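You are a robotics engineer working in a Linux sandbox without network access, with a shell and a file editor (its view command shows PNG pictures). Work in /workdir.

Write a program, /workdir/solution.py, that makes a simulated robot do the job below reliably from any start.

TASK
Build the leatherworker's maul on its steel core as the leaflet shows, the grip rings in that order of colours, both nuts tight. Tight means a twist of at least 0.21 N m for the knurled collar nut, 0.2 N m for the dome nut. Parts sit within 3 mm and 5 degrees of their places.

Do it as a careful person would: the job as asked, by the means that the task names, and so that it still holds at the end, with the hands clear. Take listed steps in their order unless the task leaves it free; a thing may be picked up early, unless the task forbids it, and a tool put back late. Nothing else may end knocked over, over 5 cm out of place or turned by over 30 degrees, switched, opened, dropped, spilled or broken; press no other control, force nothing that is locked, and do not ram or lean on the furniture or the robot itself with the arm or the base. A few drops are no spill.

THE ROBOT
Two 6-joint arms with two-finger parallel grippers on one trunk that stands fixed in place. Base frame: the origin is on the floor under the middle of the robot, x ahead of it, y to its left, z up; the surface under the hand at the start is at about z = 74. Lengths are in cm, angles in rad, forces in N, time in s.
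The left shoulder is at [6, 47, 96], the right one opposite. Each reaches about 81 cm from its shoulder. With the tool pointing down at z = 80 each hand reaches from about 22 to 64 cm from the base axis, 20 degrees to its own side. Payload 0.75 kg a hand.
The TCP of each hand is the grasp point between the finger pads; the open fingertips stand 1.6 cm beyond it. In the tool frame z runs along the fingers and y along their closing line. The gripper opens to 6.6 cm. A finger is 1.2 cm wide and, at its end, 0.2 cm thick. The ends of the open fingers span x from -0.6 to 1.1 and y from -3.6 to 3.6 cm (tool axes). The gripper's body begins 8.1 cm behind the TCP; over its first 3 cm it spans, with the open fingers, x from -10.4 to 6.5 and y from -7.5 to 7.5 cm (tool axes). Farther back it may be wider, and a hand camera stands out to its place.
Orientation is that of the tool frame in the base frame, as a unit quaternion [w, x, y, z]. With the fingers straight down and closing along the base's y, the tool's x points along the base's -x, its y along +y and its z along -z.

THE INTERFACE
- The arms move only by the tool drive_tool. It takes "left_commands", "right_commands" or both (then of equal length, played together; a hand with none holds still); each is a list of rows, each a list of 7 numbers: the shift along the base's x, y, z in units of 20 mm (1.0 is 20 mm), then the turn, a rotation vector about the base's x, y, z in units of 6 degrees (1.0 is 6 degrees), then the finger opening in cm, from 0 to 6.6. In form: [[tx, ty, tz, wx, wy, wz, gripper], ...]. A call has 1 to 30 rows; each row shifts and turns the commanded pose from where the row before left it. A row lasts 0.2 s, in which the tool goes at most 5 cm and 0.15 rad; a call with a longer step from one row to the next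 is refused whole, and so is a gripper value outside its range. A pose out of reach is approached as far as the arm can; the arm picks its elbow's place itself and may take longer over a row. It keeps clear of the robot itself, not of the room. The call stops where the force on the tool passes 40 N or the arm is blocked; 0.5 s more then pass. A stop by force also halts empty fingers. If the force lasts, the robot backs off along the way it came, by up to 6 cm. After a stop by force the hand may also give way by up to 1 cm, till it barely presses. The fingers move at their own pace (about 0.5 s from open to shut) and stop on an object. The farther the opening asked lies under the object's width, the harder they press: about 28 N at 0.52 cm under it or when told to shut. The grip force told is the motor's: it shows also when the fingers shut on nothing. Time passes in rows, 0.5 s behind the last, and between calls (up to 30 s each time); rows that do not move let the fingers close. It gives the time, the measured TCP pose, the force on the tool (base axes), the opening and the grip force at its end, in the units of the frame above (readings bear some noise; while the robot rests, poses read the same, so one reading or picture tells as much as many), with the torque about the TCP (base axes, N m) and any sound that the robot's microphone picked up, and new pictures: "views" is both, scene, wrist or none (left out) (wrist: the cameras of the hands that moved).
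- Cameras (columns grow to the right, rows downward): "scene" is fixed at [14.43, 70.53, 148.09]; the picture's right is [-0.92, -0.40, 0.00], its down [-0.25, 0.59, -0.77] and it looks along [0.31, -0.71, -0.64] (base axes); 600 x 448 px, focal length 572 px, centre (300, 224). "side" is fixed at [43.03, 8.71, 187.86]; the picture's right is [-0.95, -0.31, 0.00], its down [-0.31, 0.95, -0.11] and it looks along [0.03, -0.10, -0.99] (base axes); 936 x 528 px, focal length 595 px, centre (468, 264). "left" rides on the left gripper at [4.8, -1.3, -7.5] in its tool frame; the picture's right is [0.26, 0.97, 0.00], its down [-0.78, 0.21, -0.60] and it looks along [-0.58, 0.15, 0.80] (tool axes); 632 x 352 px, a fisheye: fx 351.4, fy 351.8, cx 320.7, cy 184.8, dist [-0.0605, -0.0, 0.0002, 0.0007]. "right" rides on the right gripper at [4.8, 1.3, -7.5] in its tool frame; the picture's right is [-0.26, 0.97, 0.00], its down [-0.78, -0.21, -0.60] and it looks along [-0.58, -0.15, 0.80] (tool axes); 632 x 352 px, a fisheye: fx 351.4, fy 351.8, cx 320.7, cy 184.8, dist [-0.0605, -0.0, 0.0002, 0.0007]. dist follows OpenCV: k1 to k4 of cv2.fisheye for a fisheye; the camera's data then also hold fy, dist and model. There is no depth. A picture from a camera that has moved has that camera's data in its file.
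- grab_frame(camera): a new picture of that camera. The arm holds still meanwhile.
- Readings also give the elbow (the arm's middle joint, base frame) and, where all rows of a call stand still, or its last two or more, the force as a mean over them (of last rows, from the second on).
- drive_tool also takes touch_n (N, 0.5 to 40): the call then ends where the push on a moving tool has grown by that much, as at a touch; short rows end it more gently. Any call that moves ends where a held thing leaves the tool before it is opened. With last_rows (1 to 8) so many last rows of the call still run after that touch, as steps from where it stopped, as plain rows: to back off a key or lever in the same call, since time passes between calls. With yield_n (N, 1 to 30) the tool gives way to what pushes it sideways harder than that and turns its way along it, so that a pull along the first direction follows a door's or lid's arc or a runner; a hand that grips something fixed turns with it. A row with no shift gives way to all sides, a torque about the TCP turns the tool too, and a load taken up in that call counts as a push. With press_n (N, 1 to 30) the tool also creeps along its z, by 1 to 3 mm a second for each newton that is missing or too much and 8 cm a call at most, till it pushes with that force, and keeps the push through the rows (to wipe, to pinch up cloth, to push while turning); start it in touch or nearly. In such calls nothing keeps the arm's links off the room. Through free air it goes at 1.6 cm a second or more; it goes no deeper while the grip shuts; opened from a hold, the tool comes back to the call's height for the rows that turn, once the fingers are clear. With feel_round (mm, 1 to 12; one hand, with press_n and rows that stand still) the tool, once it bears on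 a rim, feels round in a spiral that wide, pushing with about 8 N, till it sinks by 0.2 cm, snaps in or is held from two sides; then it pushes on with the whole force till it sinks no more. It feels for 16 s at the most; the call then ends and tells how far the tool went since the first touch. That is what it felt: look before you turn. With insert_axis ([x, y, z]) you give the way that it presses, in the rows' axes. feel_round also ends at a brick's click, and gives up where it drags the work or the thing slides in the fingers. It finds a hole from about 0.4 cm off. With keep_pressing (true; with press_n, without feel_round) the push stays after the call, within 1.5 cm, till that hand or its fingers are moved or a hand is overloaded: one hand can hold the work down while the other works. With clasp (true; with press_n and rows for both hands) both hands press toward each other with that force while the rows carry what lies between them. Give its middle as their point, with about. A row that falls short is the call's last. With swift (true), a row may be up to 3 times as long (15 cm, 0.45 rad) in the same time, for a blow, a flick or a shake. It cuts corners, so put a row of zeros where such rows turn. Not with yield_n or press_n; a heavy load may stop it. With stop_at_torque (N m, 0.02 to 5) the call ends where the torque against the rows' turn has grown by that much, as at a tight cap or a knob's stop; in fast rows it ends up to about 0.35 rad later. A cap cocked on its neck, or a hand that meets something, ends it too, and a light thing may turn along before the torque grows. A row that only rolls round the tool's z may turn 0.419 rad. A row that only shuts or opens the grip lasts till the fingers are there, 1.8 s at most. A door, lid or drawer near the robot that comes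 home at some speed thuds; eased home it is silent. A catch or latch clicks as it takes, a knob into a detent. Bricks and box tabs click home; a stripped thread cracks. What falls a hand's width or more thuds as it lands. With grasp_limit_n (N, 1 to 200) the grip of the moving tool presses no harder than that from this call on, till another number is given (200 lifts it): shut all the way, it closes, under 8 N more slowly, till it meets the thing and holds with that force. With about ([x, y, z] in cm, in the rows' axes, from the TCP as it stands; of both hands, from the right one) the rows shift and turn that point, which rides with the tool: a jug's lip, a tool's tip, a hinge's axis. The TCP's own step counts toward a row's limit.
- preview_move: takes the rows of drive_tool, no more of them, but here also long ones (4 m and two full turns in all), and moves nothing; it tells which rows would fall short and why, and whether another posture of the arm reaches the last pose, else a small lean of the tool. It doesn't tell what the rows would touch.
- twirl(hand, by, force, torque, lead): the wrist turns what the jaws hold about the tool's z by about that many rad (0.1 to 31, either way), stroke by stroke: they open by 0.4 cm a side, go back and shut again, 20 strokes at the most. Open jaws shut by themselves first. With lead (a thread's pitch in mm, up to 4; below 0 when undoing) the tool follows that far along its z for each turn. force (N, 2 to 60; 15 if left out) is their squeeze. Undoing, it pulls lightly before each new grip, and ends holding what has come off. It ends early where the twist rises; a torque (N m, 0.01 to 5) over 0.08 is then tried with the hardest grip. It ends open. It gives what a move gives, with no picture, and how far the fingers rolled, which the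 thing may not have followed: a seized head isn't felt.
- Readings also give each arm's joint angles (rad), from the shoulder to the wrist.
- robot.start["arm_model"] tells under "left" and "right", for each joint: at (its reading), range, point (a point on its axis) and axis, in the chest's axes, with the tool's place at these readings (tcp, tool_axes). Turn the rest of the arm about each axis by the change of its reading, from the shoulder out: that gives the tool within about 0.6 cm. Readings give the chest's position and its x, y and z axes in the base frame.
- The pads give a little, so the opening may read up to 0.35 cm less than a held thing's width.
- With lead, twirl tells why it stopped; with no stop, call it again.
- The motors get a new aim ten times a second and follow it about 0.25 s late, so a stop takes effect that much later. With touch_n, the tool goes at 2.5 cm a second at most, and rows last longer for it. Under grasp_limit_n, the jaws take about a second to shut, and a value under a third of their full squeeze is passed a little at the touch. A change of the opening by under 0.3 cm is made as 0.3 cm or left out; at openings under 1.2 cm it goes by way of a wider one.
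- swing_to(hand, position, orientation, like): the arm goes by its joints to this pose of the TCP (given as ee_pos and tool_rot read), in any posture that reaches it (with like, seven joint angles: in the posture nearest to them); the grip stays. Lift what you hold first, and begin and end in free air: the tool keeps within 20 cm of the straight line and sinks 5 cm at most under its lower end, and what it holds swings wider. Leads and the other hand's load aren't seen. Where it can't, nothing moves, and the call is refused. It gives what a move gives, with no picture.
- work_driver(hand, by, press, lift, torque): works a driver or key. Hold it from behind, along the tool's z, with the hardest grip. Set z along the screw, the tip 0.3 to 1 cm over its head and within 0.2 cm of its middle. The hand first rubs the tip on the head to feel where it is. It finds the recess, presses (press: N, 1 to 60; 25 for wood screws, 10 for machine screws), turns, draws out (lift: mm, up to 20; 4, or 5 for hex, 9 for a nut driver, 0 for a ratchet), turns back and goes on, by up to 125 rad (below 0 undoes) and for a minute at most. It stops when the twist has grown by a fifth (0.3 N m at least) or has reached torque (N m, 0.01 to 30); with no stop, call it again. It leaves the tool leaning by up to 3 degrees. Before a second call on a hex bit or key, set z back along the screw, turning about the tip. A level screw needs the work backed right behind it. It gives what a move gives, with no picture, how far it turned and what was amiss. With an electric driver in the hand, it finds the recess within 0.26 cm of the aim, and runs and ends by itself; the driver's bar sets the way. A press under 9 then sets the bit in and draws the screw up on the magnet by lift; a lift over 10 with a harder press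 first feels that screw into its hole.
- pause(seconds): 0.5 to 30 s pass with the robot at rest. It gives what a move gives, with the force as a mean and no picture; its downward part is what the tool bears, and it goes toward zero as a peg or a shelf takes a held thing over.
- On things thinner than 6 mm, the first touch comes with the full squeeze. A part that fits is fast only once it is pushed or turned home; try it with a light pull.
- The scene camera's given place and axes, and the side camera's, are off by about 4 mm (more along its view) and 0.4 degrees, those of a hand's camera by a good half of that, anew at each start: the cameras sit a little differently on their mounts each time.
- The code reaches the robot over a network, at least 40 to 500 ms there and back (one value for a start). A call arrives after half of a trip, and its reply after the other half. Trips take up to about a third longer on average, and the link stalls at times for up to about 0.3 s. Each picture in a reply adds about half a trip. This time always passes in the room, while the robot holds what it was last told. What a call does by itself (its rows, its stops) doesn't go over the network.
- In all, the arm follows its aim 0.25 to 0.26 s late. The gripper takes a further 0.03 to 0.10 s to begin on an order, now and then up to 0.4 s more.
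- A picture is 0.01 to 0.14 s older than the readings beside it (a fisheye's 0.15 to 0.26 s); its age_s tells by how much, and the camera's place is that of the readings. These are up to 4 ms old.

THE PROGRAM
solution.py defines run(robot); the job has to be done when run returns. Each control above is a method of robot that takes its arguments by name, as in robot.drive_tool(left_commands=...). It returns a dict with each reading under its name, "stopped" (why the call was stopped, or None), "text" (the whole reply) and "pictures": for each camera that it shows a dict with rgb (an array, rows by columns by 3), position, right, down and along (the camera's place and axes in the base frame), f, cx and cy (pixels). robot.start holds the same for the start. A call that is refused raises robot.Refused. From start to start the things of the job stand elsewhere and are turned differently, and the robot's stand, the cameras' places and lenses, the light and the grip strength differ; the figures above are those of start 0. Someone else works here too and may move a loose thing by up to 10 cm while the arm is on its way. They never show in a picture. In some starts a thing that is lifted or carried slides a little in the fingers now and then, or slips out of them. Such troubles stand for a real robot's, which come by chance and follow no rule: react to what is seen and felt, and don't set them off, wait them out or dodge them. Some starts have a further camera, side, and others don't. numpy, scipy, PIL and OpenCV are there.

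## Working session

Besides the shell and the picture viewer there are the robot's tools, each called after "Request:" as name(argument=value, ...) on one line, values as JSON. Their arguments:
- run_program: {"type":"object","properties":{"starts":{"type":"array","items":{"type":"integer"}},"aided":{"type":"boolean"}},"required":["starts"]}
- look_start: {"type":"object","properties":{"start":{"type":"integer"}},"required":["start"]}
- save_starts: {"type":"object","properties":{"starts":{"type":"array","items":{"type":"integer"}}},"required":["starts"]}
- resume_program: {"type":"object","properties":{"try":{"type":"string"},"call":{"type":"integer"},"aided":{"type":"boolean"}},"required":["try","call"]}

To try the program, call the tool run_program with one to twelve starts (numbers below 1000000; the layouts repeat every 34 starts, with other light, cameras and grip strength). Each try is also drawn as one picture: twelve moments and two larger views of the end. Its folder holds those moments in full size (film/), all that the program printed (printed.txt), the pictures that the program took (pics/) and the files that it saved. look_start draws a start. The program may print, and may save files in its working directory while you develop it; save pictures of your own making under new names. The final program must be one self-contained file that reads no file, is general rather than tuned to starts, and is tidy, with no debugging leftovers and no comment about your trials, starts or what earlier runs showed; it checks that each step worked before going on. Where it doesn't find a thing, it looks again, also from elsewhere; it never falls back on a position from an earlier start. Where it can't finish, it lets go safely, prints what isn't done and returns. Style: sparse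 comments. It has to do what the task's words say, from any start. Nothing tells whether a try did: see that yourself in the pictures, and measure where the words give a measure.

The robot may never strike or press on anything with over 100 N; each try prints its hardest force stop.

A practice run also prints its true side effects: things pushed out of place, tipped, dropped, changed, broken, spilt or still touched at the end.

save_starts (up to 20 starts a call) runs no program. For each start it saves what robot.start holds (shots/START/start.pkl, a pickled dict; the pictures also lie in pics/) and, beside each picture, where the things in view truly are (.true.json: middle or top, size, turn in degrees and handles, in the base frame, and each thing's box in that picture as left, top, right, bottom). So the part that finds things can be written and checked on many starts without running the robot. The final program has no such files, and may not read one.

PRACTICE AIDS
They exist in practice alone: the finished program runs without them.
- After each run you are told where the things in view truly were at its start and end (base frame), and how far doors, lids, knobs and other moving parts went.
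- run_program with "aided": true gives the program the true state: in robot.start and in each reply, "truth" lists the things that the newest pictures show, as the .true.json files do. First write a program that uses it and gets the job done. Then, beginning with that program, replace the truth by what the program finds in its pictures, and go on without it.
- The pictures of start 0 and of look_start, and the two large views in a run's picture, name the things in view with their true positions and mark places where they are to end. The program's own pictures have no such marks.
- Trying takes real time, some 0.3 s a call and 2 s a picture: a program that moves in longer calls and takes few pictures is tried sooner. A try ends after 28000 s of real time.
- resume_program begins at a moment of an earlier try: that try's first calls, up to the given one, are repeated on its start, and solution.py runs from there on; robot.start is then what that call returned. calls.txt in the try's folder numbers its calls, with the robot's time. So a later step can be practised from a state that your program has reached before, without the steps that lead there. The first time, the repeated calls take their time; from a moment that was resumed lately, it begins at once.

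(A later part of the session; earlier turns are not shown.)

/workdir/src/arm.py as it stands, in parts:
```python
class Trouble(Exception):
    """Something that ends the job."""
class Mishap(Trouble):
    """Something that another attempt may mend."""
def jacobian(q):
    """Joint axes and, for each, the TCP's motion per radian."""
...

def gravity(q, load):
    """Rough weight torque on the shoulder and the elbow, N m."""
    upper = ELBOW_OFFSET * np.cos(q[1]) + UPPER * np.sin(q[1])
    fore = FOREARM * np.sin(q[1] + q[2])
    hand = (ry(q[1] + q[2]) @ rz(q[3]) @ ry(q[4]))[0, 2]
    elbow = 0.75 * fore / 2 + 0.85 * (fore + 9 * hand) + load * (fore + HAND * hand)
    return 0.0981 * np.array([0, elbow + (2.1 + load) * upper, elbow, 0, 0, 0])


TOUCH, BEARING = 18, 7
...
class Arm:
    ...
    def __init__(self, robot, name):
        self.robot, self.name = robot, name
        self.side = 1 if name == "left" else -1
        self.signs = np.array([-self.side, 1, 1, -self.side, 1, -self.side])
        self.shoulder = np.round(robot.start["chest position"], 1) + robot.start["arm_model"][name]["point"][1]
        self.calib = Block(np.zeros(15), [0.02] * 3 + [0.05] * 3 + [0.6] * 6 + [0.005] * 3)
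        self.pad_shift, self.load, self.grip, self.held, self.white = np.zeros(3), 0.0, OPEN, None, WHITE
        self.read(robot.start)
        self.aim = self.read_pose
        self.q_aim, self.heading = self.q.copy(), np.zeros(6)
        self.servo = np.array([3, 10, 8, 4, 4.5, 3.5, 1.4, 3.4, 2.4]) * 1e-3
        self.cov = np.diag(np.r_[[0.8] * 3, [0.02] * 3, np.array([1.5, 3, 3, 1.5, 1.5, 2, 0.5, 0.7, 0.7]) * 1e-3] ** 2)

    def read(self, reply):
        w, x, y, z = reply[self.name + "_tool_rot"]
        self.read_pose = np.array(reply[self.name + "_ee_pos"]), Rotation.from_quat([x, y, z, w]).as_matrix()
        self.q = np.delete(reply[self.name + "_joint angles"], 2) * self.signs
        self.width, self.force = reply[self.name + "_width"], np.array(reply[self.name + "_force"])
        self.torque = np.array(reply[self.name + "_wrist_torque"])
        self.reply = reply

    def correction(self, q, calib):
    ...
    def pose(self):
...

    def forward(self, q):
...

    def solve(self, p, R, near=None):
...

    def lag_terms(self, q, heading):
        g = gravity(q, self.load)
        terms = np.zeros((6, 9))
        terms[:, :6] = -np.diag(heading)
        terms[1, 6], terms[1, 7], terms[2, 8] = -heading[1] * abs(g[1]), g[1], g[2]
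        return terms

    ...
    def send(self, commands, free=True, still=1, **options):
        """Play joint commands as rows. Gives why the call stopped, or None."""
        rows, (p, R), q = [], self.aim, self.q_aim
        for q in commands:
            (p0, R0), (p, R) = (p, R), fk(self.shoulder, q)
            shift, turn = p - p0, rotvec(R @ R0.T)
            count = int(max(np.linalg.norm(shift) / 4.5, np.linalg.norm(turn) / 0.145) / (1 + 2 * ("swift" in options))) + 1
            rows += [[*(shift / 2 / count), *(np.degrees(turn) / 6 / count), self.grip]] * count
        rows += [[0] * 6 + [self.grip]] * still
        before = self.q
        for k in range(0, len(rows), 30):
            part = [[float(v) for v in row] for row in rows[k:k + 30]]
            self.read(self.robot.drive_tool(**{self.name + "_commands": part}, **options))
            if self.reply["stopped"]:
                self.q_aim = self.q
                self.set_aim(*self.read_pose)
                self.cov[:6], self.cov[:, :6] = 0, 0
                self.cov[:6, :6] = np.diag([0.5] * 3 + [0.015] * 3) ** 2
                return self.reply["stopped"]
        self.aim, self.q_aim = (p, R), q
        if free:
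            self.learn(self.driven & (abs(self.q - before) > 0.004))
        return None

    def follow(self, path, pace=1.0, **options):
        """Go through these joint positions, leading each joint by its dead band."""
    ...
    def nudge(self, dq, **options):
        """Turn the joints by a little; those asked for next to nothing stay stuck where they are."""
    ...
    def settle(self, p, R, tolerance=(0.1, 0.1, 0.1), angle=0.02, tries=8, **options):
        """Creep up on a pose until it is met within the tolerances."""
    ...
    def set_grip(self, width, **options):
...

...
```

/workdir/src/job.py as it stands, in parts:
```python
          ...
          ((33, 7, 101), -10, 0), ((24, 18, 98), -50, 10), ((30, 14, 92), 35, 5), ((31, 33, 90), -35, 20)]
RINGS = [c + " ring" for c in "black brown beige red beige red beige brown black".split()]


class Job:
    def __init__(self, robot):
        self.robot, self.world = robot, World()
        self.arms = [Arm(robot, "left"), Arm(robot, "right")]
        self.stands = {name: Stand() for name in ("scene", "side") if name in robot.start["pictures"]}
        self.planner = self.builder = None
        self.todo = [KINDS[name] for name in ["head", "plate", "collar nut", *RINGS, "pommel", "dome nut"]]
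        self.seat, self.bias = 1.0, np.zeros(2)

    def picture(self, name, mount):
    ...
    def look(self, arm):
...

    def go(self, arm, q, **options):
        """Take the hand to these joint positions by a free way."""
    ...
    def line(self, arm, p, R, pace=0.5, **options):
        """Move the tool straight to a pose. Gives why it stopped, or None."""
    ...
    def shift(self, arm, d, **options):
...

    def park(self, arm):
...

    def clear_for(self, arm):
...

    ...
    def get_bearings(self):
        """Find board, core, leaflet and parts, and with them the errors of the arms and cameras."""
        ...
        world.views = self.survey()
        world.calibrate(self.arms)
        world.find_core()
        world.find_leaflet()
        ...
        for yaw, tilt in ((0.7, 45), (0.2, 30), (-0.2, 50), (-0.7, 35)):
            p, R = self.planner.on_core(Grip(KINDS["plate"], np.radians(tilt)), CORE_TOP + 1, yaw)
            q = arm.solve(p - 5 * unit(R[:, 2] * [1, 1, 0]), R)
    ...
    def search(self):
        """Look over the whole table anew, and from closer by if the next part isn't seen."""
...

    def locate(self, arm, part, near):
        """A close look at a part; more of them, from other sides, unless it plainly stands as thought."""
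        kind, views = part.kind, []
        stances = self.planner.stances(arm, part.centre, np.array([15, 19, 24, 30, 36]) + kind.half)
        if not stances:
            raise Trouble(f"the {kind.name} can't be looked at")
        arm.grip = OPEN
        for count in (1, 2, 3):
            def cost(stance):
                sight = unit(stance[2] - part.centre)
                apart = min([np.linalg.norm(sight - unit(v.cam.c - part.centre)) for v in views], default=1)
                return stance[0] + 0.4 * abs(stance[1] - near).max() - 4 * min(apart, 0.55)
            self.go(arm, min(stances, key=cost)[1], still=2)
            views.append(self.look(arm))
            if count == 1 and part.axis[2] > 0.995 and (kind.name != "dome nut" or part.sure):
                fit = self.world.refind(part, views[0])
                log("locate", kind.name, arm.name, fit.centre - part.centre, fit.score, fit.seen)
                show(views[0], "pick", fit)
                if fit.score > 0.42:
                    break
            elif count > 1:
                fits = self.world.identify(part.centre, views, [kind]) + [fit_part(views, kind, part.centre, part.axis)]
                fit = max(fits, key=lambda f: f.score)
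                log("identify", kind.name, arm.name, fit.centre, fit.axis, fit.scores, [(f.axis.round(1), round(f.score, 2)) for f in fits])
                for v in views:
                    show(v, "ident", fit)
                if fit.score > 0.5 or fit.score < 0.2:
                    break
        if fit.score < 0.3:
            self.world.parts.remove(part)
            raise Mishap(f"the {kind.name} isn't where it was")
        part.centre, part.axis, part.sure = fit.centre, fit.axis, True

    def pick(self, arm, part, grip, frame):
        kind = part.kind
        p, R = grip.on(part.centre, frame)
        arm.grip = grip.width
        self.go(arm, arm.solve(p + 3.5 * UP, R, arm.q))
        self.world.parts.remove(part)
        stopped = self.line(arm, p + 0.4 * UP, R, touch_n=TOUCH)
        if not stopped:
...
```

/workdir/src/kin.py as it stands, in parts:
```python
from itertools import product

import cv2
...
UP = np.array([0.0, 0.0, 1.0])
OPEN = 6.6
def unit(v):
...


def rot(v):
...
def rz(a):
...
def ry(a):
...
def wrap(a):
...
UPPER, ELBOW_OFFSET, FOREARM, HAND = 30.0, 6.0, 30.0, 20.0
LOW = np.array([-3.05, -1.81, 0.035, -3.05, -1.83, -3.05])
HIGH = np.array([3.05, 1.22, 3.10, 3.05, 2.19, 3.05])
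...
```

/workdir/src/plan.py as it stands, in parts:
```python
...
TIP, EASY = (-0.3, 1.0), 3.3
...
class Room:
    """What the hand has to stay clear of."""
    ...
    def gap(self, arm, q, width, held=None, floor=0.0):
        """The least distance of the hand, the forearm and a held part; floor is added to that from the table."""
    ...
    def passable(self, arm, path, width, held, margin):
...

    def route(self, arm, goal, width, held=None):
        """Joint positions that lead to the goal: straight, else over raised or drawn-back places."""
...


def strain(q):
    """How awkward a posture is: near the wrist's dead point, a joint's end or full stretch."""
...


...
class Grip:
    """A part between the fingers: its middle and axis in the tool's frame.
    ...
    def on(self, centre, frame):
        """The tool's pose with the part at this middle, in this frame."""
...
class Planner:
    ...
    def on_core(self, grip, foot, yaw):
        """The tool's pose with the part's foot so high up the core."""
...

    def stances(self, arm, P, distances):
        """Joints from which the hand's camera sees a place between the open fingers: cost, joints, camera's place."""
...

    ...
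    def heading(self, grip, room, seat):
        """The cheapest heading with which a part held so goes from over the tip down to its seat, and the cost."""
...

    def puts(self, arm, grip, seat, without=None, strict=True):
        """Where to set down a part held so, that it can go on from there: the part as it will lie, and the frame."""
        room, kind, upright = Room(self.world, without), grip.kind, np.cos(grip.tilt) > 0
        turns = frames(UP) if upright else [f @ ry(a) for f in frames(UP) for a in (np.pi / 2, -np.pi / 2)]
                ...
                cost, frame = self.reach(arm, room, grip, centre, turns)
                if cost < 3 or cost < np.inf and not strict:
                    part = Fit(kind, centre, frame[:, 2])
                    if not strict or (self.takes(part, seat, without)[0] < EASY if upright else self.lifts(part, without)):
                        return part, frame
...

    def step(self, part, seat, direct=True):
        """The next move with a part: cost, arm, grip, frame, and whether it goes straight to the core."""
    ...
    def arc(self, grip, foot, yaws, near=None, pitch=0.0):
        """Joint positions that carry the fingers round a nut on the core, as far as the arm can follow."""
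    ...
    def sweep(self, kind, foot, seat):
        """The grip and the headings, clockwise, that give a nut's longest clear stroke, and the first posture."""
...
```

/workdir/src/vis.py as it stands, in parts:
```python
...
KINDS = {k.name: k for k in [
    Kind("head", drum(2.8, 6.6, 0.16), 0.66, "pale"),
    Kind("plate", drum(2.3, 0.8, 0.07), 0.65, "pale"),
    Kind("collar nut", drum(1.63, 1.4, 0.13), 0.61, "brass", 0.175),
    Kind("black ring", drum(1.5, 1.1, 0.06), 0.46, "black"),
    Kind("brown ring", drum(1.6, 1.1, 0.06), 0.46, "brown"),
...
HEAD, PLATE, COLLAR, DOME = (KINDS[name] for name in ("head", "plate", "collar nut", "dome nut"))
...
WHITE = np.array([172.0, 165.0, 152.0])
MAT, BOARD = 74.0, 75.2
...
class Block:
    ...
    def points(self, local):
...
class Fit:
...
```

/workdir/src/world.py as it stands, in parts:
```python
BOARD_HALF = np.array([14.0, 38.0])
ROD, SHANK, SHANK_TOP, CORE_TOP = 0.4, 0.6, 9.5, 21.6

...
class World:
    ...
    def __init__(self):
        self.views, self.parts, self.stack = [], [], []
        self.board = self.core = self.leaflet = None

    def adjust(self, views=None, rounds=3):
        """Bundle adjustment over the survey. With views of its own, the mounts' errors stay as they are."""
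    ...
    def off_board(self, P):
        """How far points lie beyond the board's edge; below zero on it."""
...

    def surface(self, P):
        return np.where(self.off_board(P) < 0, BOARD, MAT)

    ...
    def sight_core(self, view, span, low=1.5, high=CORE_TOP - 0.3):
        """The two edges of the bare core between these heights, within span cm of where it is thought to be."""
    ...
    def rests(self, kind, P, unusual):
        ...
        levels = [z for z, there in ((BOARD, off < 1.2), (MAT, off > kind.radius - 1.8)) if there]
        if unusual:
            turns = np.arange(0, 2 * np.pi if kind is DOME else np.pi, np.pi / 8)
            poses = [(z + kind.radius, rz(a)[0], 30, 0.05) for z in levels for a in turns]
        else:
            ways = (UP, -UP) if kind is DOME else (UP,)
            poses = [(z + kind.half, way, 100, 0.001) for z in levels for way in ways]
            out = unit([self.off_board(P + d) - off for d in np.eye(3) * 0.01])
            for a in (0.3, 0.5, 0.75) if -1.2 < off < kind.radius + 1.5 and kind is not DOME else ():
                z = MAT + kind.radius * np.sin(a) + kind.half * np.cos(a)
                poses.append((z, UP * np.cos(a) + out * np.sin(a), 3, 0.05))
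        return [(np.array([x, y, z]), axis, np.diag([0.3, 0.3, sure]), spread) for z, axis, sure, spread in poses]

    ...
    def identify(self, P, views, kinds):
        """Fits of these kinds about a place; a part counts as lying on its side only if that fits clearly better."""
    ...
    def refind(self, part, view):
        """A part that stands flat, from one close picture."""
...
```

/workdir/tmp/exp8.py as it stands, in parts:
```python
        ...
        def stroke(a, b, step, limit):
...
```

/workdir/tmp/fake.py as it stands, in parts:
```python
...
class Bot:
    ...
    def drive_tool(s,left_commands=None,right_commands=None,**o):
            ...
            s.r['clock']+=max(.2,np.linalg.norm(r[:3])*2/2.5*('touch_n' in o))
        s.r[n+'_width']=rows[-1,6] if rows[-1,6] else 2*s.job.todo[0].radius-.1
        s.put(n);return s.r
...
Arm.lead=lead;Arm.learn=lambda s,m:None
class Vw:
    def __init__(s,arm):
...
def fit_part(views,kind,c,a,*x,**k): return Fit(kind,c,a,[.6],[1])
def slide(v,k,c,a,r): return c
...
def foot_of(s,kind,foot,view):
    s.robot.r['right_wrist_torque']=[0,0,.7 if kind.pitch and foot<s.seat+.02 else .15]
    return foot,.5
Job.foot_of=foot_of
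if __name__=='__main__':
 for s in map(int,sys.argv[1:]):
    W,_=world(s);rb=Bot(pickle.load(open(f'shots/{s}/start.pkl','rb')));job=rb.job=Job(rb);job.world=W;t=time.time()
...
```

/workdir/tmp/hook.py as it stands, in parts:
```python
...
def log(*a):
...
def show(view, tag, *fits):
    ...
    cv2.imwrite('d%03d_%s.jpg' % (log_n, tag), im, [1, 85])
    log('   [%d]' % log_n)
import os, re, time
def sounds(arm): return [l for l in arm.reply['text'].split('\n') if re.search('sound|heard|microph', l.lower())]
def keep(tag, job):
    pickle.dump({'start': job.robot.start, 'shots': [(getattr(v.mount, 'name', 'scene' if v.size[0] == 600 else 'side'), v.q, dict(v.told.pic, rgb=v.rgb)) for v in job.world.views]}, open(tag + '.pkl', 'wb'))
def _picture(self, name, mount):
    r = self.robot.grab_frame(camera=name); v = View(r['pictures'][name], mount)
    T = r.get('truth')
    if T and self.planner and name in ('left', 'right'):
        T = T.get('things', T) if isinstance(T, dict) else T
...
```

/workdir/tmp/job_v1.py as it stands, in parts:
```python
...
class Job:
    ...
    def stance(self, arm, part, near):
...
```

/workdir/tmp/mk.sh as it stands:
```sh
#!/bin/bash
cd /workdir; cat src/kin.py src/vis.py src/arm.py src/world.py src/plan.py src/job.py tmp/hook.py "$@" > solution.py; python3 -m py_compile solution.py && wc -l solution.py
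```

```bash
cd /workdir; python3 - <<'E'
s=open('src/world.py').read()
a=s.index('        if unusual:\n');b=s.index('        return [(np.array([x, y, z]), axis')
s=s[:a]+'''        if unusual:
            turns = np.arange(0, 2 * np.pi if kind is DOME else np.pi, np.pi / 8)
            poses = [(z + kind.radius, rz(a)[0], 30, 0.05) for z in levels for a in turns]
        else:
            poses = [(z + kind.half, way, 100, 0.001) for z in levels for way in ((UP, -UP) if kind is DOME else (UP,))]
        if -1.2 < off < kind.radius + 1.5 and unusual == (kind is DOME):
            out = unit([self.off_board(P + d) - off for d in np.eye(3) * 0.01])
            poses += [(MAT + kind.radius * np.sin(a) + kind.half * np.cos(a), UP * np.cos(a) + out * np.sin(a), 3, 0.05)
                      for a in (0.3, 0.5, 0.75)]
'''+s[b:]
s=s.replace("ROD, SHANK, SHANK_TOP, CORE_TOP = 0.4, 0.6, 9.5, 21.6","ROD, SHANK, FLANGE_TOP, SHANK_TOP, CORE_TOP = 0.4, 0.6, 1.0, 9.5, 21.6")
s=s.replace('''    def surface(self, P):''','''    def build_up(self, kinds):
        """Take these parts to be in their places on the core."""
        self.stack, self.seat = [], FLANGE_TOP
        for kind in kinds:
            self.stack.append(Fit(kind, self.core.points((self.seat + kind.half) * UP), rot(self.core.x[3:])[:, 2]))
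            self.seat += 2 * kind.half

    def surface(self, P):''')
s=s.replace("self.views, self.parts, self.stack = [], [], []\n","self.views, self.parts, self.stack, self.seat = [], [], [], FLANGE_TOP\n")
open('src/world.py','w').write(s)

s=open('src/job.py').read()
s=s.replace('''RINGS = [c + " ring" for c in "black brown beige red beige red beige brown black".split()]
''','''RINGS = [KINDS[colour + " ring"] for colour in "black brown beige red beige red beige brown black".split()]
ORDER = [HEAD, PLATE, COLLAR, *RINGS, KINDS["pommel"], DOME]
TWIST, PAD_FRICTION, CREEP = 0.29, 0.0052, 0.0067
''')
s=s.replace('''        self.todo = [KINDS[name] for name in ["head", "plate", "collar nut", *RINGS, "pommel", "dome nut"]]
        self.seat, self.bias = 1.0, np.zeros(2)
''','''        self.todo, self.offered, self.twist = list(ORDER), False, 0.0
''')
s=s.replace('Grip(KINDS["plate"], np.radians(tilt))','Grip(PLATE, np.radians(tilt))')
a=s.index('    def locate(')
s=s[:a]+'''    def locate(self, arm, part, near):
        """A close look at a part; more of them, from other sides, unless it plainly stands as thought."""
        kind, views = part.kind, []
        stances = self.planner.stances(arm, part.centre, np.array([15, 19, 24, 30, 36]) + kind.half)
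        if not stances:
            raise Mishap(f"the {kind.name} can't be looked at")
        arm.grip = OPEN
        for count in (1, 2, 3):
            def cost(stance):
                sight = unit(stance[2] - part.centre)
                apart = min([np.linalg.norm(sight - unit(v.cam.c - part.centre)) for v in views], default=1)
                return stance[0] + 0.4 * abs(stance[1] - near).max() - 4 * min(apart, 0.55)
            self.go(arm, min(stances, key=cost)[1], still=2)
            views.append(self.look(arm))
            if count == 1 and part.axis[2] > 0.995 and (kind is not DOME or part.sure):
                fit = self.world.refind(part, views[0])
                log("locate", kind.name, arm.name, fit.centre - part.centre, fit.score, fit.seen)
                show(views[0], "pick", fit)
                if fit.score > 0.42:
                    break
            elif count > 1:
                fit, rests = fit_part(views, kind, part.centre, part.axis), self.world.identify(part.centre, views, [kind])
                log("  free", fit.axis, fit.score)
                fit = max(rests + [fit], key=lambda f: f.score / (1 if f in rests else 1.1 + (f.axis[2] > 0.97)))
                log("identify", kind.name, arm.name, fit.centre, fit.axis, fit.scores, [(f.axis.round(1).tolist(), float(round(f.score, 2))) for f in rests])
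                for v in views:
                    show(v, "ident", fit)
                if fit.score > 0.5 or fit.score < 0.2:
                    break
        if fit.score < 0.3:
            self.world.parts.remove(part)
            raise Mishap(f"the {kind.name} isn't where it was")
        part.centre, part.axis, part.sure = fit.centre, fit.axis, True

    def hover(self, arm, p, R):
        self.go(arm, arm.solve(p + 3.5 * UP, R, arm.solve(p, R)), still=2)

    def pick(self, arm, part, grip, frame):
        p, R = grip.on(part.centre, frame)
        arm.grip = grip.width
        self.hover(arm, p, R)
        stopped = self.line(arm, p + 0.4 * UP, R, touch_n=TOUCH)
        arm.settle(p, R, (0.12, 0.12, 0.1), 0.03, 6, touch_n=TOUCH)
        miss = arm.pose()[0] - p
        log(" at", stopped, miss, arm.force, np.degrees(grip.tilt), grip.centre @ grip.R.T, arm.q)
        if np.linalg.norm(miss / [0.6, 0.6, 0.45]) > 1:
            raise Mishap(f"the fingers don't get round the {part.kind.name}")
        arm.set_grip(0)
        log(" width", arm.width, arm.pose()[0] - p, arm.squeeze)
        if abs(arm.misfit(part.kind)) > 0.35:
            raise Mishap(f"the {part.kind.name} isn't between the fingers")
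        self.world.parts.remove(part)
        arm.held, grip.centre[1] = grip, 0
        self.line(arm, p + 3.5 * UP, R, still=2)
        self.inspect(arm, self.look(arm))

    def inspect(self, arm, view):
        """Measure how the part sits in the fingers, where it may have slid."""
        held, kind, (p, R) = arm.held, arm.held.kind, arm.pose()
        if abs(arm.misfit(kind)) > 0.8:
            raise Mishap(f"the {kind.name} has slipped out")
        centre, best = p + R @ held.centre, None
        for reach, turn in ((9, 0), (36, 0), (36, 0.25), (36, -0.25), (45, 0.5), (45, -0.5))[:2 if kind is DOME else None]:
            axis = R @ ry(turn) @ held.axis
            start = slide(view, kind, centre, axis, reach)
            fit = fit_part([view], kind, start, axis, 3 * np.eye(3), 0.03 if kind is DOME else 0.1, anchor=centre)
            if not best or fit.score > max(best.score + (0.12 if turn else 0.04), 0.42 if turn else 0.3):
                best = fit
            if best.score > 0.85 * held.score:
                break
        show(view, "held", best)
        log(" held", ((best.centre - p) @ R - held.centre) @ held.R.T, np.degrees(np.cross(held.axis, best.axis @ R)), best.score, best.seen, arm.width, reach, turn)
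        if best.score < 0.12:
            raise Mishap(f"the {kind.name} isn't seen in the fingers")
        if best.score > 0.3:
            held.centre, held.axis, held.score = (best.centre - p) @ R, best.axis @ R, best.score

    def seat_of(self, kind):
        return self.world.seat + sum(2 * other.half for other in self.todo[:self.todo.index(kind)])

    def set_down(self, arm):
        kind = arm.held.kind
        put = self.planner.puts(arm, arm.held, self.seat_of(kind)) or self.planner.puts(arm, arm.held, None)
        if not put:
            raise Trouble(f"there is no place to set the {kind.name} down")
        part, frame = put
        self.hover(arm, *arm.held.on(part.centre, frame))
        self.inspect(arm, self.look(arm))
        p, R = arm.held.on(part.centre + 0.08 * UP, frame)
        stopped = self.line(arm, p + 0.3 * UP, R, touch_n=TOUCH)
        arm.settle(p, R, (0.5, 0.5, 0.08), 0.05, 4, touch_n=TOUCH)
        log(" put", part.centre, stopped, arm.pose()[0] - p, arm.force)
        if arm.pose()[0][2] > p[2] + 0.5:
            raise Mishap(f"something lies under the {kind.name}")
        self.release(arm)
        self.shift(arm, 3.5 * UP)
        self.world.parts.append(part)
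        part.sure = True
        return part

    def release(self, arm):
        held, arm.held = arm.held, None
        arm.set_grip(max(min(arm.width + 1.3, OPEN), 2 * held.kind.radius + 0.9))

    def take(self, parts, direct=True):
        """Pick up the handiest of these parts. Gives the arm, and whether the part can go on the core as it is held."""
        seen_by = None
        for _ in range(5):
            choices = [(*self.planner.step(part, self.seat_of(part.kind), direct), part) for part in parts]
            cost, arm, grip, frame, ready, part = min(choices, key=first)
            log("fetch", part.kind.name, part.centre, part.axis, arm and arm.name, ready, cost, self.builder.reply["clock"])
            if seen_by == (arm, part):
                self.pick(arm, part, grip, frame)
                return arm, ready
            if not arm and seen_by and seen_by[1] is part:
                break
            eye = arm or min(self.arms, key=lambda a: np.linalg.norm(a.shoulder - part.centre))
            self.clear_for(eye)
            self.locate(eye, part, eye.solve(*grip.on(part.centre, frame)) if arm else eye.q)
            seen_by = eye, part
        return None, False

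    def fetch(self, kind):
        """Get a part into the builder's hand; one that it can't take as it lies is first set down for it."""
        for _ in range(6):
            parts = [part for part in self.world.parts if part.kind is kind]
            if not parts:
                raise Mishap(f"no {kind.name} is found")
            arm, ready = self.take(parts)
            if ready:
                return
            if not arm:
                near = [other for other in self.world.parts
                        if other.kind is not kind and np.linalg.norm(other.centre - parts[0].centre) < 9]
                arm = near and self.take(near, False)[0]
            if not arm:
                raise Mishap(f"no hand can get at the {kind.name}")
            self.set_down(arm)
        raise Mishap(f"the {kind.name} doesn't come to lie well")

    def make_room(self, again):
        """Move away first what the growing maul would put out of reach."""
        world = self.world
        if again:
            self.search()
        for part in [part for part in world.parts if np.linalg.norm(part.centre - world.core.x[:3]) < 16]:
            loose, count = world.parts, len(ORDER) - 1 - ORDER[::-1].index(part.kind)
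            world.parts = [other for other in loose if other.kind in ORDER[count:]]
            world.build_up(ORDER[:count])
            later = self.planner.step(part, world.seat)[0]
            world.parts = loose
            world.build_up([])
            if count and later > 2 * EASY and self.planner.step(part, self.seat_of(part.kind), False)[0] < later - 1:
                arm = self.take([part], False)[0]
                if arm:
                    self.set_down(arm)

    def sight_tip(self, views):
        """The core has some play in its socket: find anew how it leans."""
        core = self.world.core
        core.guess, core.spread = core.x.copy(), np.array([0.02, 0.02, 1e-3, 0.004, 0.004, 1e-4])
        before = core.points(CORE_TOP * UP)
        for span in (0.35, 0.12):
            good = [self.world.sight_core(view, span, max(self.world.seat + 0.2, CORE_TOP - 7)) for view in views]
            self.world.adjust(views, 2)
        log(" tip", np.array(good), core.points(CORE_TOP * UP), (core.points(CORE_TOP * UP) - before) @ rz(self.planner.bearing))

    def held_foot(self, arm):
        """The middle of the held part's lower face, from the core's foot."""
        p, R = arm.pose()
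        foot = p + R @ (arm.held.centre - arm.held.kind.half * arm.held.axis)
        return (foot - self.world.core.x[:3]) @ rot(self.world.core.x[3:])

    def sink(self, end):
        """Lower the held part by the shoulder alone, which keeps it over the tip."""
        arm = self.builder
        for _ in range(9):
            log("  sink", (self.held_foot(arm) - CORE_TOP * UP) @ rz(self.planner.bearing), arm.force @ rz(self.planner.bearing))
            if self.held_foot(arm)[2] < end or arm.force[2] > BEARING:
                break
            arm.nudge(np.array([0, 0.25 / -jacobian(arm.q)[2, 1], 0, 0, 0, 0]), touch_n=TOUCH)

    def engage(self, yaw):
        """Bring the held part's bore over the core's tip."""
        arm, held, planner = self.builder, self.builder.held, self.planner
        over = arm.solve(*planner.on_core(held, CORE_TOP + 1.5, yaw))
        sides = [arm.solve(*planner.on_core(held, CORE_TOP + 2.2, yaw + turn), over) for turn in (-0.7, 0.7)] + [over]
        self.go(arm, min(sides, key=lambda q: strain(q) + (0 if q is None else 2 * (q is over) + 0.2 * abs(q - arm.q).max())), still=2)
        views = [self.look(arm)]
        self.inspect(arm, views[0])
        for offset in ((0, 0), (0.14, 0), (-0.14, 0), (0, 0.12), (0, -0.12), (0.28, 0), (-0.28, 0), (0, 0)):
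            self.line(arm, *planner.on_core(held, CORE_TOP + 1.1, yaw), pace=0.8, still=2)
            views[1:] = [self.look(arm)]
            self.inspect(arm, views[1])
            self.sight_tip(views)
            p, R = planner.on_core(held, CORE_TOP + 0.5, yaw)
            ok = arm.settle(p + rz(planner.bearing + yaw) @ [*offset, 0], R, (0.04, 0.04, 0.22), 0.015)
            log(" over", ok, offset, np.degrees(yaw), arm.q)
            self.offered = True
            self.sink(CORE_TOP - 0.7)
            self.inspect(arm, self.look(arm))
            at = self.held_foot(arm) - CORE_TOP * UP
            log(" in", at, arm.force)
            if at[2] < (-0.13 if held.kind is DOME else -0.4) and np.linalg.norm(at[:2]) < 0.65:
                return
            self.shift(arm, 1.2 * UP)
        raise Mishap(f"the {held.kind.name} doesn't go onto the core")

    def lower(self, yaw, end):
        """Slide the held part down the core, with a little shift if it catches."""
        arm, held = self.builder, self.builder.held
        for offset in ((0, 0, 0), (0.15, 0, 0), (-0.15, 0, 0), (0, 0.15, 0), (0, -0.15, 0)):
            start = self.held_foot(arm)[2]
            for foot in np.linspace(start, end + 0.5, int((start - end) / 5) + 2)[1:]:
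                p, R = self.planner.on_core(held, foot, yaw)
                stopped = self.line(arm, p + offset, R, touch_n=25)
                log(" down", foot, stopped, arm.pose()[0] - p, arm.force)
                if stopped or arm.pose()[0][2] > p[2] + 1:
                    break
            self.inspect(arm, self.look(arm))
            if self.held_foot(arm)[2] < end + 1.2:
                arm.settle(*self.planner.on_core(held, end + 0.15, yaw), (0.15, 0.15, 0.12), 0.04, 4, touch_n=TOUCH)
            log(" end", self.held_foot(arm) - end * UP, arm.force)
            if self.held_foot(arm)[2] < end + 0.6:
                return
            self.shift(arm, 0.6 * UP)
        raise Mishap(f"the {held.kind.name} doesn't slide down the core")

    def start_nut(self, yaw):
        """Turn the held nut until its thread has caught."""
        arm, held = self.builder, self.builder.held
        yaws = yaw - np.radians(np.arange(0, 76, 7.5))
        path = self.planner.arc(held, self.held_foot(arm)[2], yaws, arm.q, held.kind.pitch)
        stopped = arm.follow(list(takewhile(lambda q: strain(q) < 1, path[1:])), free=False)
        log(" start", len(path), stopped, self.held_foot(arm), arm.force, arm.torque)
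        if self.held_foot(arm)[2] > CORE_TOP - 0.05:
            raise Mishap(f"the {held.kind.name}'s thread doesn't catch")

    def back_off(self, arm):
        self.shift(arm, UP - 4.5 * unit(arm.pose()[1][:, 2] * [1, 1, 0]), still=2)

    def foot_of(self, kind, foot, view):
        """How high up the core a part is seen that is thought to stand about so high, and how well."""
        core, fits = self.world.core, []
        axis = rot(core.x[3:])[:, 2]
        for height in foot + np.array([0, -0.2, 0.2]):
            centre = core.points((height + kind.half) * UP)
            fits.append(fit_part([view], kind, centre, axis, np.diag([8, 8, 0.3]), 0.002, (7, 5, 3, 2, 1.5)))
        fit = max(fits, key=lambda f: f.score + 0.03 * (f is fits[0]))
        show(view, "seat", fit)
        log(" foot", kind.name, foot, fit.centre - core.points((foot + kind.half) * UP), fit.score, fit.seen)
        return (fit.centre - core.x[:3]) @ axis - kind.half, fit.score

    def find_on_core(self, kind, low, high, here=False):
        """The height between these two at which a part is seen on the core, from up to three sides; else None."""
        arm, planner = self.builder, self.planner
        for yaw in [None] * here + [0.6, -0.6, 0]:
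            if yaw is not None:
                p, R = planner.on_core(Grip(kind, np.radians(55)), high, yaw)
                q = arm.solve(p + 1.5 * UP - 6 * unit(R[:, 2] * [1, 1, 0]), R)
                if q is None:
                    continue
                arm.grip = OPEN
                self.go(arm, q, still=2)
            view = self.look(arm)
            heights = np.linspace(low, high, int((high - low) / 0.45) + 1)
            foot, score = max((self.foot_of(kind, height, view) for height in heights), key=lambda f: f[1])
            if score > 0.25 and low - 0.25 < foot < high + 0.25:
                return foot
        return None

    def tighten(self, kind, foot):
        """Turn a nut down stroke by stroke, then on until its twist is reckoned to be enough.

        On its seat the nut follows the fingers until they slide, and then creeps on with each stroke.
        """
        arm, planner, seat = self.builder, self.planner, self.world.seat
        grip, yaws, q = planner.sweep(kind, foot, seat)
        log("sweep", np.degrees(grip.tilt), np.degrees(yaws[[0, -1]]))
        p, R = planner.on_core(grip, foot, yaws[0])
        arm.grip = grip.width
        self.go(arm, arm.solve(p - 4 * R[:, 2], R, q))
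        self.line(arm, p, R, still=2)
        idle, lift = [], 0.0
        for k in range(int((14 / kind.pitch * 0.65 + 30) / (yaws[0] - yaws[-1]))):
            if not self.twist:
                seen, score = self.foot_of(kind, foot, self.look(arm))
                foot += 0.3 * np.clip(seen - foot, -0.2, 0.2) * (score > 0.25)
            height = max(foot, seat) + lift
            ok = arm.settle(*planner.on_core(grip, height, yaws[0]), (0.1, 0.1, 0.1), 0.04, 4)
            start = planner.yaw_of(arm)
            arm.set_grip(0)
            log(k, "foot", foot, ok, "w", arm.width, arm.squeeze, arm.pose()[0] - planner.on_core(grip, height, yaws[0])[0], arm.reply["clock"])
            if abs(arm.misfit(kind)) > 0.25:
                lift = np.clip(lift + 0.1 * np.sign(arm.misfit(kind)), -0.4, 0.4)
                arm.set_grip(grip.width)
                continue
            stopped = arm.follow(planner.arc(grip, height, yaws, arm.q, kind.pitch * (foot > seat))[1:], 1.5, free=False)
            turn = start - planner.yaw_of(arm)
            foot -= kind.pitch * turn / (2 * np.pi)
            felt = arm.torque[2] - np.median(idle) if idle else 0
            if foot > seat + 0.15:
                idle.append(arm.torque[2])
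            elif self.twist or felt > 0.09 or foot < seat - 0.1:
                self.twist = max(self.twist + CREEP * turn, PAD_FRICTION * kind.radius * arm.squeeze)
                foot = seat
            log("    ", stopped, np.degrees(turn), arm.force, arm.torque, "felt", felt, "twist", self.twist, arm.width, sounds(arm))
            arm.set_grip(grip.width)
            if self.twist >= TWIST:
                return self.back_off(arm)
            back = yaws[yaws > planner.yaw_of(arm) + 0.05][::-1]
            if arm.follow(planner.arc(grip, max(foot, seat) + lift, back, arm.q), 2, still=2):
                raise Mishap(f"the hand catches on the {kind.name}")
        raise Mishap(f"the {kind.name} doesn't come tight")

    def mount(self, again):
        """Put the next part on the core. After a mishap it may be there already."""
        arm, kind, seat = self.builder, self.todo[0], self.world.seat
        end = {COLLAR: SHANK_TOP - 0.1, DOME: CORE_TOP - 0.25}.get(kind, seat)
        foot = self.find_on_core(kind, seat, end) if self.offered else None
        if foot is None:
            if again:
                self.search()
            self.fetch(kind)
            self.inspect(arm, self.look(arm)) if False else None
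            yaw = self.planner.heading(arm.held, Room(self.world), end)[1]
            if yaw is None:
                raise Mishap(f"the {kind.name} can't be put on as it is held")
            self.engage(yaw)
            self.start_nut(yaw) if kind is DOME else self.lower(yaw, end)
            self.release(arm)
            self.back_off(arm)
            foot = self.find_on_core(kind, end, end, True)
        if foot is not None and kind.pitch:
            self.tighten(kind, foot)
            foot = self.find_on_core(kind, seat, seat, True)
            self.twist *= foot is not None
        if foot is None:
            raise Mishap(f"the {kind.name} isn't seen in its place")

    def recover(self):
        """Free the hands after a mishap."""
        for arm in self.arms:
            p = arm.pose()[0]
            at_core = np.linalg.norm((p - self.world.core.x[:3])[:2]) < 4 and p[2] < BOARD + CORE_TOP + 7
            holds = arm.held and abs(arm.misfit(arm.held.kind)) < 0.8
            if holds and not (at_core and self.held_foot(arm)[2] < CORE_TOP - 0.13):
                self.shift(arm, 2 * UP)
                self.set_down(arm)
            elif at_core or p[2] < BOARD + 7:
                arm.held = None
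                arm.set_grip(max(arm.grip, arm.width + 1.2))
                self.back_off(arm) if at_core else self.shift(arm, 4 * UP)
            arm.held, arm.grip = None, OPEN

    def persist(self, action):
        for attempt in range(6):
            try:
                if attempt:
                    self.recover()
                return action(attempt > 0)
            except Mishap as mishap:
                log("MISHAP", traceback.format_exc(limit=-2))
                reason = mishap
        raise reason

    def build(self):
        self.persist(self.make_room)
        for count in range(1, len(ORDER) + 1):
            self.offered, self.twist = False, 0.0
            self.persist(self.mount)
            self.world.build_up(ORDER[:count])
            self.todo = ORDER[count:]
        for arm in self.arms:
            self.park(arm)
'''
s=s.replace("            self.inspect(arm, self.look(arm)) if False else None\n","")
s=s.replace("int((14 / kind.pitch * 0.65 + 30) / (yaws[0] - yaws[-1]))","int((9 / kind.pitch + 30) / (yaws[0] - yaws[-1]))")
open('src/job.py','w').write(s)

s=open('src/kin.py').read()
s=s.replace("from itertools import product\n","from itertools import product, takewhile\n")
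open('src/kin.py','w').write(s)

s=open('src/arm.py').read()
s=s.replace('''        self.torque = np.array(reply[self.name + "_wrist_torque"])
        self.reply = reply
''','''        self.torque, self.squeeze = np.array(reply[self.name + "_wrist_torque"]), reply[self.name + "_finger_force"]
        self.reply = reply

    def misfit(self, kind):
        """How much wider the fingers stand than they do round such a part."""
        return self.width + 0.12 - 2 * kind.radius
''')
s=s.replace(''' / (1 + 2 * ("swift" in options))) + 1''',''') + 1''')
s=s.replace("def gravity(q, load):","def gravity(q):").replace(" + load * (fore + HAND * hand)","").replace("(2.1 + load) * upper","2.1 * upper").replace("gravity(q, self.load)","gravity(q)")
s=s.replace("self.pad_shift, self.load, self.grip, self.held, self.white = np.zeros(3), 0.0, OPEN, None, WHITE","self.pad_shift, self.grip, self.held, self.white = np.zeros(3), OPEN, None, WHITE")
open('src/arm.py','w').write(s)

s=open('src/plan.py').read()
s=s.replace('''    def stances(self''','''    def yaw_of(self, arm):
        along = arm.pose()[1][:, 2]
        return wrap(np.arctan2(along[1], along[0]) - self.bearing)

    def stances(self''')
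s=s.replace('''    def puts(self, arm, grip, seat, without=None, strict=True):
        """Where to set down a part held so, that it can go on from there: the part as it will lie, and the frame."""
''','''    def puts(self, arm, grip, seat, without=None):
        """Where to set down a part held so, that it can go on to its seat, if one is given: the part there, the frame."""
''')
s=s.replace('''                if cost < 3 or cost < np.inf and not strict:
                    part = Fit(kind, centre, frame[:, 2])
                    if not strict or (self''','''                if cost < (3 if seat else np.inf):
                    part = Fit(kind, centre, frame[:, 2])
                    if not seat or (self''')
open('src/plan.py','w').write(s)

s=open('tmp/hook.py').read()
s=s.replace("    log('   [%d]' % log_n)\n","""    log('   [%d]' % log_n)
    pickle.dump(dict(n=log_n, tag=tag, grab=view.grab, truth=view.truth, R=view.cam.R, c=view.cam.c, white=view.white, pose=view.pose, fits=[(f.kind.name, f.centre, f.axis, f.score) for f in fits]), open('shown.pkl', 'ab'))
GRABS = [0]
""")
s=s.replace("    T = r.get('truth')\n","    T = v.truth = r.get('truth'); GRABS[0] += 1; v.grab = GRABS[0]; v.white = mount.white; v.pose = mount.pose() if name in ('left', 'right') else None\n")
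open('tmp/hook.py','w').write(s)
s=open('tmp/fake.py').read()
s=s.replace("s.r[n+'_width']=rows[-1,6] if rows[-1,6] else 2*s.job.todo[0].radius-.1","s.r[n+'_finger_force']=25.;s.r[n+'_width']=rows[-1,6] if rows[-1,6] else 2*s.job.cur.radius-.1")
s=s.replace("foot<s.seat+.02","foot<s.world.seat+.02")
s=s.replace("if __name__=='__main__':\n for s","""_pick=Job.pick
def pick(s,arm,part,*a):
    s.cur=part.kind;_pick(s,arm,part,*a)
Job.pick=pick
if __name__=='__main__':
 for s""")
open('tmp/fake.py','w').write(s)
E
df -h /workdir | tail -1; (python3 tmp/fake.py 7 26 0 4 31 16 > tmp/o1.txt 2>&1 &  python3 tmp/fake.py 9 22 24 1 27 > tmp/o2.txt 2>&1; wait); cat tmp/o1.txt tmp/o2.txt | cut -c1-200 | tail -60
```

```text
/dev/vda        252G  2.6G   79G   4% /
Traceback (most recent call last):
  File "/workdir/tmp/fake.py", line 61, in <module>
    try: job.build()
         ~~~~~~~~~^^
  File "/workdir/src/job.py", line 484, in build
    self.persist(self.make_room)
    ~~~~~~~~~~~~^^^^^^^^^^^^^^^^
  File "/workdir/src/job.py", line 477, in persist
    return action(attempt > 0)
  File "/workdir/src/job.py", line 264, in make_room
    loose, count = world.parts, len(ORDER) - 1 - ORDER[::-1].index(part.kind)
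                                                 ~~~~~~~~~~~~~~~~~^^^^^^^^^^^
ValueError: <__main__.Kind object at 0x7fc75f167770> is not in list
Traceback (most recent call last):
  File "/workdir/tmp/fake.py", line 61, in <module>
    try: job.build()
         ~~~~~~~~~^^
  File "/workdir/src/job.py", line 484, in build
    self.persist(self.make_room)
    ~~~~~~~~~~~~^^^^^^^^^^^^^^^^
  File "/workdir/src/job.py", line 477, in persist
    return action(attempt > 0)
  File "/workdir/src/job.py", line 264, in make_room
    loose, count = world.parts, len(ORDER) - 1 - ORDER[::-1].index(part.kind)
                                                 ~~~~~~~~~~~~~~~~~^^^^^^^^^^^
ValueError: <__main__.Kind object at 0x7ff7ed95f770> is not in list
```

```bash
cd /workdir; sed -i 's/\bORDER\b/NAMES/g' tmp/t9.py; grep -c "def " src/job.py; wc -l src/job.py; (python3 tmp/fake.py 7 26 0 4 31 16 > tmp/o1.txt 2>&1 &  python3 tmp/fake.py 9 22 24 1 27 > tmp/o2.txt 2>&1; wait); cat tmp/o1.txt tmp/o2.txt | cut -c1-200 | tail -60
```

```text
36
491 src/job.py
26 left 14 calls 6 pics 2 clock 18 cpu 18
0 left 0 calls 588 pics 161 clock 1472 cpu 16
MISHAP Traceback (most recent call last):
  File "/workdir/tmp/fake.py", line 53, in pick
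    s.cur=part.kind;_pick(s,arm,part,*a)
                    ~~~~~^^^^^^^^^^^^^^^
  File "/workdir/src/job.py", line 164, in pick
    raise Mishap(f"the fingers don't get round the {part.kind.name}")
Mishap: the fingers don't get round the beige ring

MISHAP Traceback (most recent call last):
  File "/workdir/tmp/fake.py", line 53, in pick
    s.cur=part.kind;_pick(s,arm,part,*a)
                    ~~~~~^^^^^^^^^^^^^^^
  File "/workdir/src/job.py", line 164, in pick
    raise Mishap(f"the fingers don't get round the {part.kind.name}")
Mishap: the fingers don't get round the beige ring

MISHAP Traceback (most recent call last):
  File "/workdir/tmp/fake.py", line 53, in pick
    s.cur=part.kind;_pick(s,arm,part,*a)
                    ~~~~~^^^^^^^^^^^^^^^
  File "/workdir/src/job.py", line 164, in pick
    raise Mishap(f"the fingers don't get round the {part.kind.name}")
Mishap: the fingers don't get round the beige ring

MISHAP Traceback (most recent call last):
  File "/workdir/tmp/fake.py", line 53, in pick
    s.cur=part.kind;_pick(s,arm,part,*a)
                    ~~~~~^^^^^^^^^^^^^^^
  File "/workdir/src/job.py", line 164, in pick
    raise Mishap(f"the fingers don't get round the {part.kind.name}")
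Mishap: the fingers don't get round the beige ring

MISHAP Traceback (most recent call last):
  File "/workdir/tmp/fake.py", line 53, in pick
    s.cur=part.kind;_pick(s,arm,part,*a)
                    ~~~~~^^^^^^^^^^^^^^^
  File "/workdir/src/job.py", line 164, in pick
    raise Mishap(f"the fingers don't get round the {part.kind.name}")
Mishap: the fingers don't get round the beige ring

MISHAP Traceback (most recent call last):
  File "/workdir/tmp/fake.py", line 53, in pick
    s.cur=part.kind;_pick(s,arm,part,*a)
                    ~~~~~^^^^^^^^^^^^^^^
  File "/workdir/src/job.py", line 164, in pick
    raise Mishap(f"the fingers don't get round the {part.kind.name}")
Mishap: the fingers don't get round the beige ring

4 TROUBLE the fingers don't get round the beige ring 
4 left 9 calls 390 pics 157 clock 987 cpu 13
31 left 0 calls 548 pics 144 clock 1341 cpu 14
16 left 0 calls 558 pics 158 clock 1431 cpu 17
9 TROUBLE the right arm finds no free way 
9 left 14 calls 5 pics 1 clock 14 cpu 39
22 left 0 calls 674 pics 166 clock 1615 cpu 16
24 left 0 calls 646 pics 165 clock 1565 cpu 16
1 left 0 calls 562 pics 153 clock 1408 cpu 18
27 left 0 calls 557 pics 153 clock 1392 cpu 14
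```

```bash
cd /workdir; grep TROUBLE tmp/o1.txt; V=1 python3 tmp/fake.py 7 26 9 2>&1 | grep -v '^    \|^  File' | cut -c1-200 | head -30;  V=1 python3 tmp/fake.py 4 2>&1 | grep -B3 -m1 MISHAP | cut -c1-250
```

```text
26 TROUBLE the right arm finds no free way 
4 TROUBLE the fingers don't get round the beige ring 
fetch collar nut [58.2 -9.3 75.9] [0. 0. 1.] right False 4.615888106547635 10.999999999999995
locate collar nut right [0. 0. 0.] 0.6 [1]
fetch collar nut [58.2 -9.3 75.9] [0. 0. 1.] right False 4.615888106547635 15.499999999999982
 at None [-0.04 -0.02 -0.09] [-1.   0.5  0.3] 25.0 [-0.19  0.   -1.39] [ 0.56  1.05  0.87  0.29  0.86 -0.69]
 width 3.1599999999999997 [-0.04 -0.02 -0.09] 25.0
 held [ 0. -0. -0.] [ 0.  0. -0.] 0.6 [1] 3.1599999999999997 9 0
 held [0. 0. 0.] [ 0. -0. -0.] 0.6 [1] 3.1599999999999997 9 0
 put [ 55.  -27.5  75.9] None [-0.13 -0.06 -0.01] [-1.   0.5  0.3]
fetch head [ 40.6 -16.2  78.5] [0. 0. 1.] right True 1.7098292100832049 36.80311288604994
locate head right [0. 0. 0.] 0.6 [1]
fetch head [ 40.6 -16.2  78.5] [0. 0. 1.] right True 1.7098292100832049 40.30311288604997
 at None [-0.01  0.03  0.04] [-1.   0.5  0.3] 59.99999999999999 [ 0.89  0.   -1.97] [ 0.75  0.5   2.35  0.06 -0.74 -0.02]
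 width 5.5 [-0.01  0.03  0.04] 25.0
 held [-0. -0.  0.] [ 0. -0. -0.] 0.6 [1] 5.5 9 0
 held [ 0. -0. -0.] [ 0.  0. -0.] 0.6 [1] 5.5 9 0
 held [ 0.  0. -0.] [-0.  0.  0.] 0.6 [1] 5.5 9 0
 tip [0 0] [ 51.  -13.5  96.8] [0. 0. 0.]
 over True (0, 0) -50.0 [ 0.94  0.42  1.42 -1.11  1.1   1.62]
  sink [-0.02  0.01  0.52] [-0.5  1.   0.3]
  sink [-0.01  0.01  0.2 ] [-0.5  1.   0.3]
  sink [-0.01  0.01 -0.11] [-0.5  1.   0.3]
  sink [-0.01  0.01 -0.43] [-0.5  1.   0.3]
  sink [-0.01  0.01 -0.74] [-0.5  1.   0.3]
 held [-0. -0. -0.] [ 0. -0. -0.] 0.6 [1] 5.5 9 0
 in [-0.01  0.01 -0.74] [-1.   0.5  0.3]
 down 16.016903587511614 None [0.06 0.02 0.03] [-1.   0.5  0.3]
 down 11.177935725007742 None [0.06 0.02 0.03] [-1.   0.5  0.3]
 down 6.338967862503871 None [0.06 0.02 0.03] [-1.   0.5  0.3]
 down 1.5 None [0.06 0.02 0.03] [-1.   0.5  0.3]
 held [ 0. -0. -0.] [ 0. -0. -0.] 0.6 [1] 5.5 9 0
identify beige ring right [ 67.9 -28.3  75.3] [0.5  0.   0.87] [0.6] []
fetch beige ring [ 67.9 -28.3  75.3] [0.5  0.   0.87] right True 2.9683058149001913 547.8301143857145
 at None [0.37 0.1  0.48] [ 1.1 -0.7 -0.2] 50.0 [ 0.58  0.   -1.46] [ 0.33  1.13  0.69 -0.13  1.    0.38]
MISHAP Traceback (most recent call last):
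```

```bash
cd /workdir; python3 - <<'E'
s=open('src/plan.py').read()
a=s.index('    def route(');b=s.index('def strain(')
s=s[:a]+'''    def link(self, arm, start, goal, width, held):
        """Joint positions that lead to the goal: straight, else over raised or drawn-back places; or None."""
        def aside(q, height, back):
            p, R = arm.forward(q)
            p = np.r_[p[:2] - back * unit(p[:2] - arm.shoulder[:2]), max(p[2] + 1, height)]
            return arm.solve(p, R, q)
        least = min(self.gap(arm, q, width, held) for q in (start, goal))
        ways = [[]]
        for back, height in product((0, 6, 14), (85, 92, 102, 106)):
            up, down = aside(start, height, back), aside(goal, height, back)
            ways += [[up], [down], [up, down], [aside(start, 85, 0), up, down, aside(goal, 85, 0)]]
        ways = [[start, *way, goal] for way in ways if all(q is not None for q in way)]
        ways.sort(key=lambda way: abs(np.diff(way, axis=0) * [2, 2, 2, 1, 1, 1]).max(1).sum() + 0.05 * len(way))
        for margin, way in product((2.0, 1.0, 0.4), ways):
            if self.passable(arm, way, width, held, min(margin, least - 0.1 / margin)):
                return way[1:]
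        return None

    def escape(self, arm, q, width, held):
        """Small steps from a narrow place up into the open."""
        steps = np.array(list(product((-1, 0, 1), repeat=4))) @ np.diag([0.01, 0.015, 0.025, 0, 0.03, 0])[[0, 1, 2, 4]]
        path = [q]
        while len(path) < 40 and self.gap(arm, path[-1], width, held) < 2:
            near = [q for q in path[-1] + steps if (q > LOW).all() and (q < HIGH).all() and q[2] > 0.45]
            path.append(max(near + path[-1:], key=lambda q: self.gap(arm, q, width, held) + 0.2 * arm.forward(q)[0][2]))
        return path

    def route(self, arm, goal, width, held=None):
        out, into = [arm.q], [goal]
        for _ in range(2):
            way = self.link(arm, out[-1], into[-1], width, held)
            if way:
                return out[1:] + way + into[-2::-1]
            out, into = (self.escape(arm, q, width, held) for q in (arm.q, goal))
        raise Mishap(f"the {arm.name} arm finds no free way")


'''+s[b:]
open('src/plan.py','w').write(s)
E
cat >> tmp/fake.py <<'E'
E
sed -i 's/^class Vw:/_send=Arm.send\ndef send(s,c,*a,**k):\n    r=_send(s,c,*a,**k)\n    if V and len(c) and abs(s.q-c[-1]).max()>.01: print("  !!",s.q,c[-1])\n    return r\nArm.send=send\nclass Vw:/' tmp/fake.py
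python3 tmp/fake.py 26 9 2>&1 | tail -5;  V=1 python3 tmp/fake.py 4 2>&1 | grep -B7 -m1 MISHAP | cut -c1-250
```

```text
26 left 0 calls 576 pics 155 clock 1440 cpu 32
9 left 0 calls 562 pics 153 clock 1403 cpu 59
  !! [ 0.33  1.12  0.73 -0.13  0.97  0.38] [ 0.33  1.11  0.74 -0.13  0.96  0.38]
  !! [ 0.33  1.12  0.71 -0.13  0.98  0.38] [ 0.33  1.11  0.73 -0.13  0.97  0.38]
  !! [ 0.33  1.13  0.72 -0.13  0.99  0.38] [ 0.33  1.12  0.73 -0.13  0.99  0.38]
  !! [ 0.33  1.12  0.7  -0.13  0.99  0.38] [ 0.33  1.12  0.71 -0.13  0.98  0.38]
  !! [ 0.33  1.13  0.7  -0.13  1.01  0.38] [ 0.33  1.13  0.72 -0.13  1.    0.38]
  !! [ 0.33  1.13  0.69 -0.13  1.    0.38] [ 0.33  1.12  0.7  -0.13  0.99  0.38]
 at None [0.37 0.1  0.48] [ 1.1 -0.7 -0.2] 50.0 [ 0.58  0.   -1.46] [ 0.33  1.13  0.69 -0.13  1.    0.38]
MISHAP Traceback (most recent call last):
```

```bash
cd /workdir; cat >> src/job.py <<'E'

    def let_go(self):
        """Leave the hands empty and clear of the work, as far as they can be."""
        for action in (self.recover, lambda: [self.park(arm) for arm in self.arms]) if self.planner else ():
            try:
                action()
            except (Trouble, self.robot.Refused) as trouble:
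                print(f"While letting go: {trouble}.")


def run(robot):
    job = Job(robot)
    try:
        job.get_bearings()
        job.build()
    except (Trouble, robot.Refused) as trouble:
        log(traceback.format_exc())
        job.let_go()
        print(f"Stopped: {trouble}. Not done: {', '.join(kind.name for kind in job.todo) or 'parking the hands'}.")
    else:
        print("The maul is built and both nuts are tight.")
E
cat > tmp/exp10.py <<'E'

_run = run
def run(robot):
    log(os.getcwd(), time.ctime())
    try: _run(robot)
    except Exception: log(traceback.format_exc()); print('CRASH')
    log('END', time.ctime(), time.process_time())
E
tmp/mk.sh tmp/exp10.py
```

```text
1787 solution.py
```

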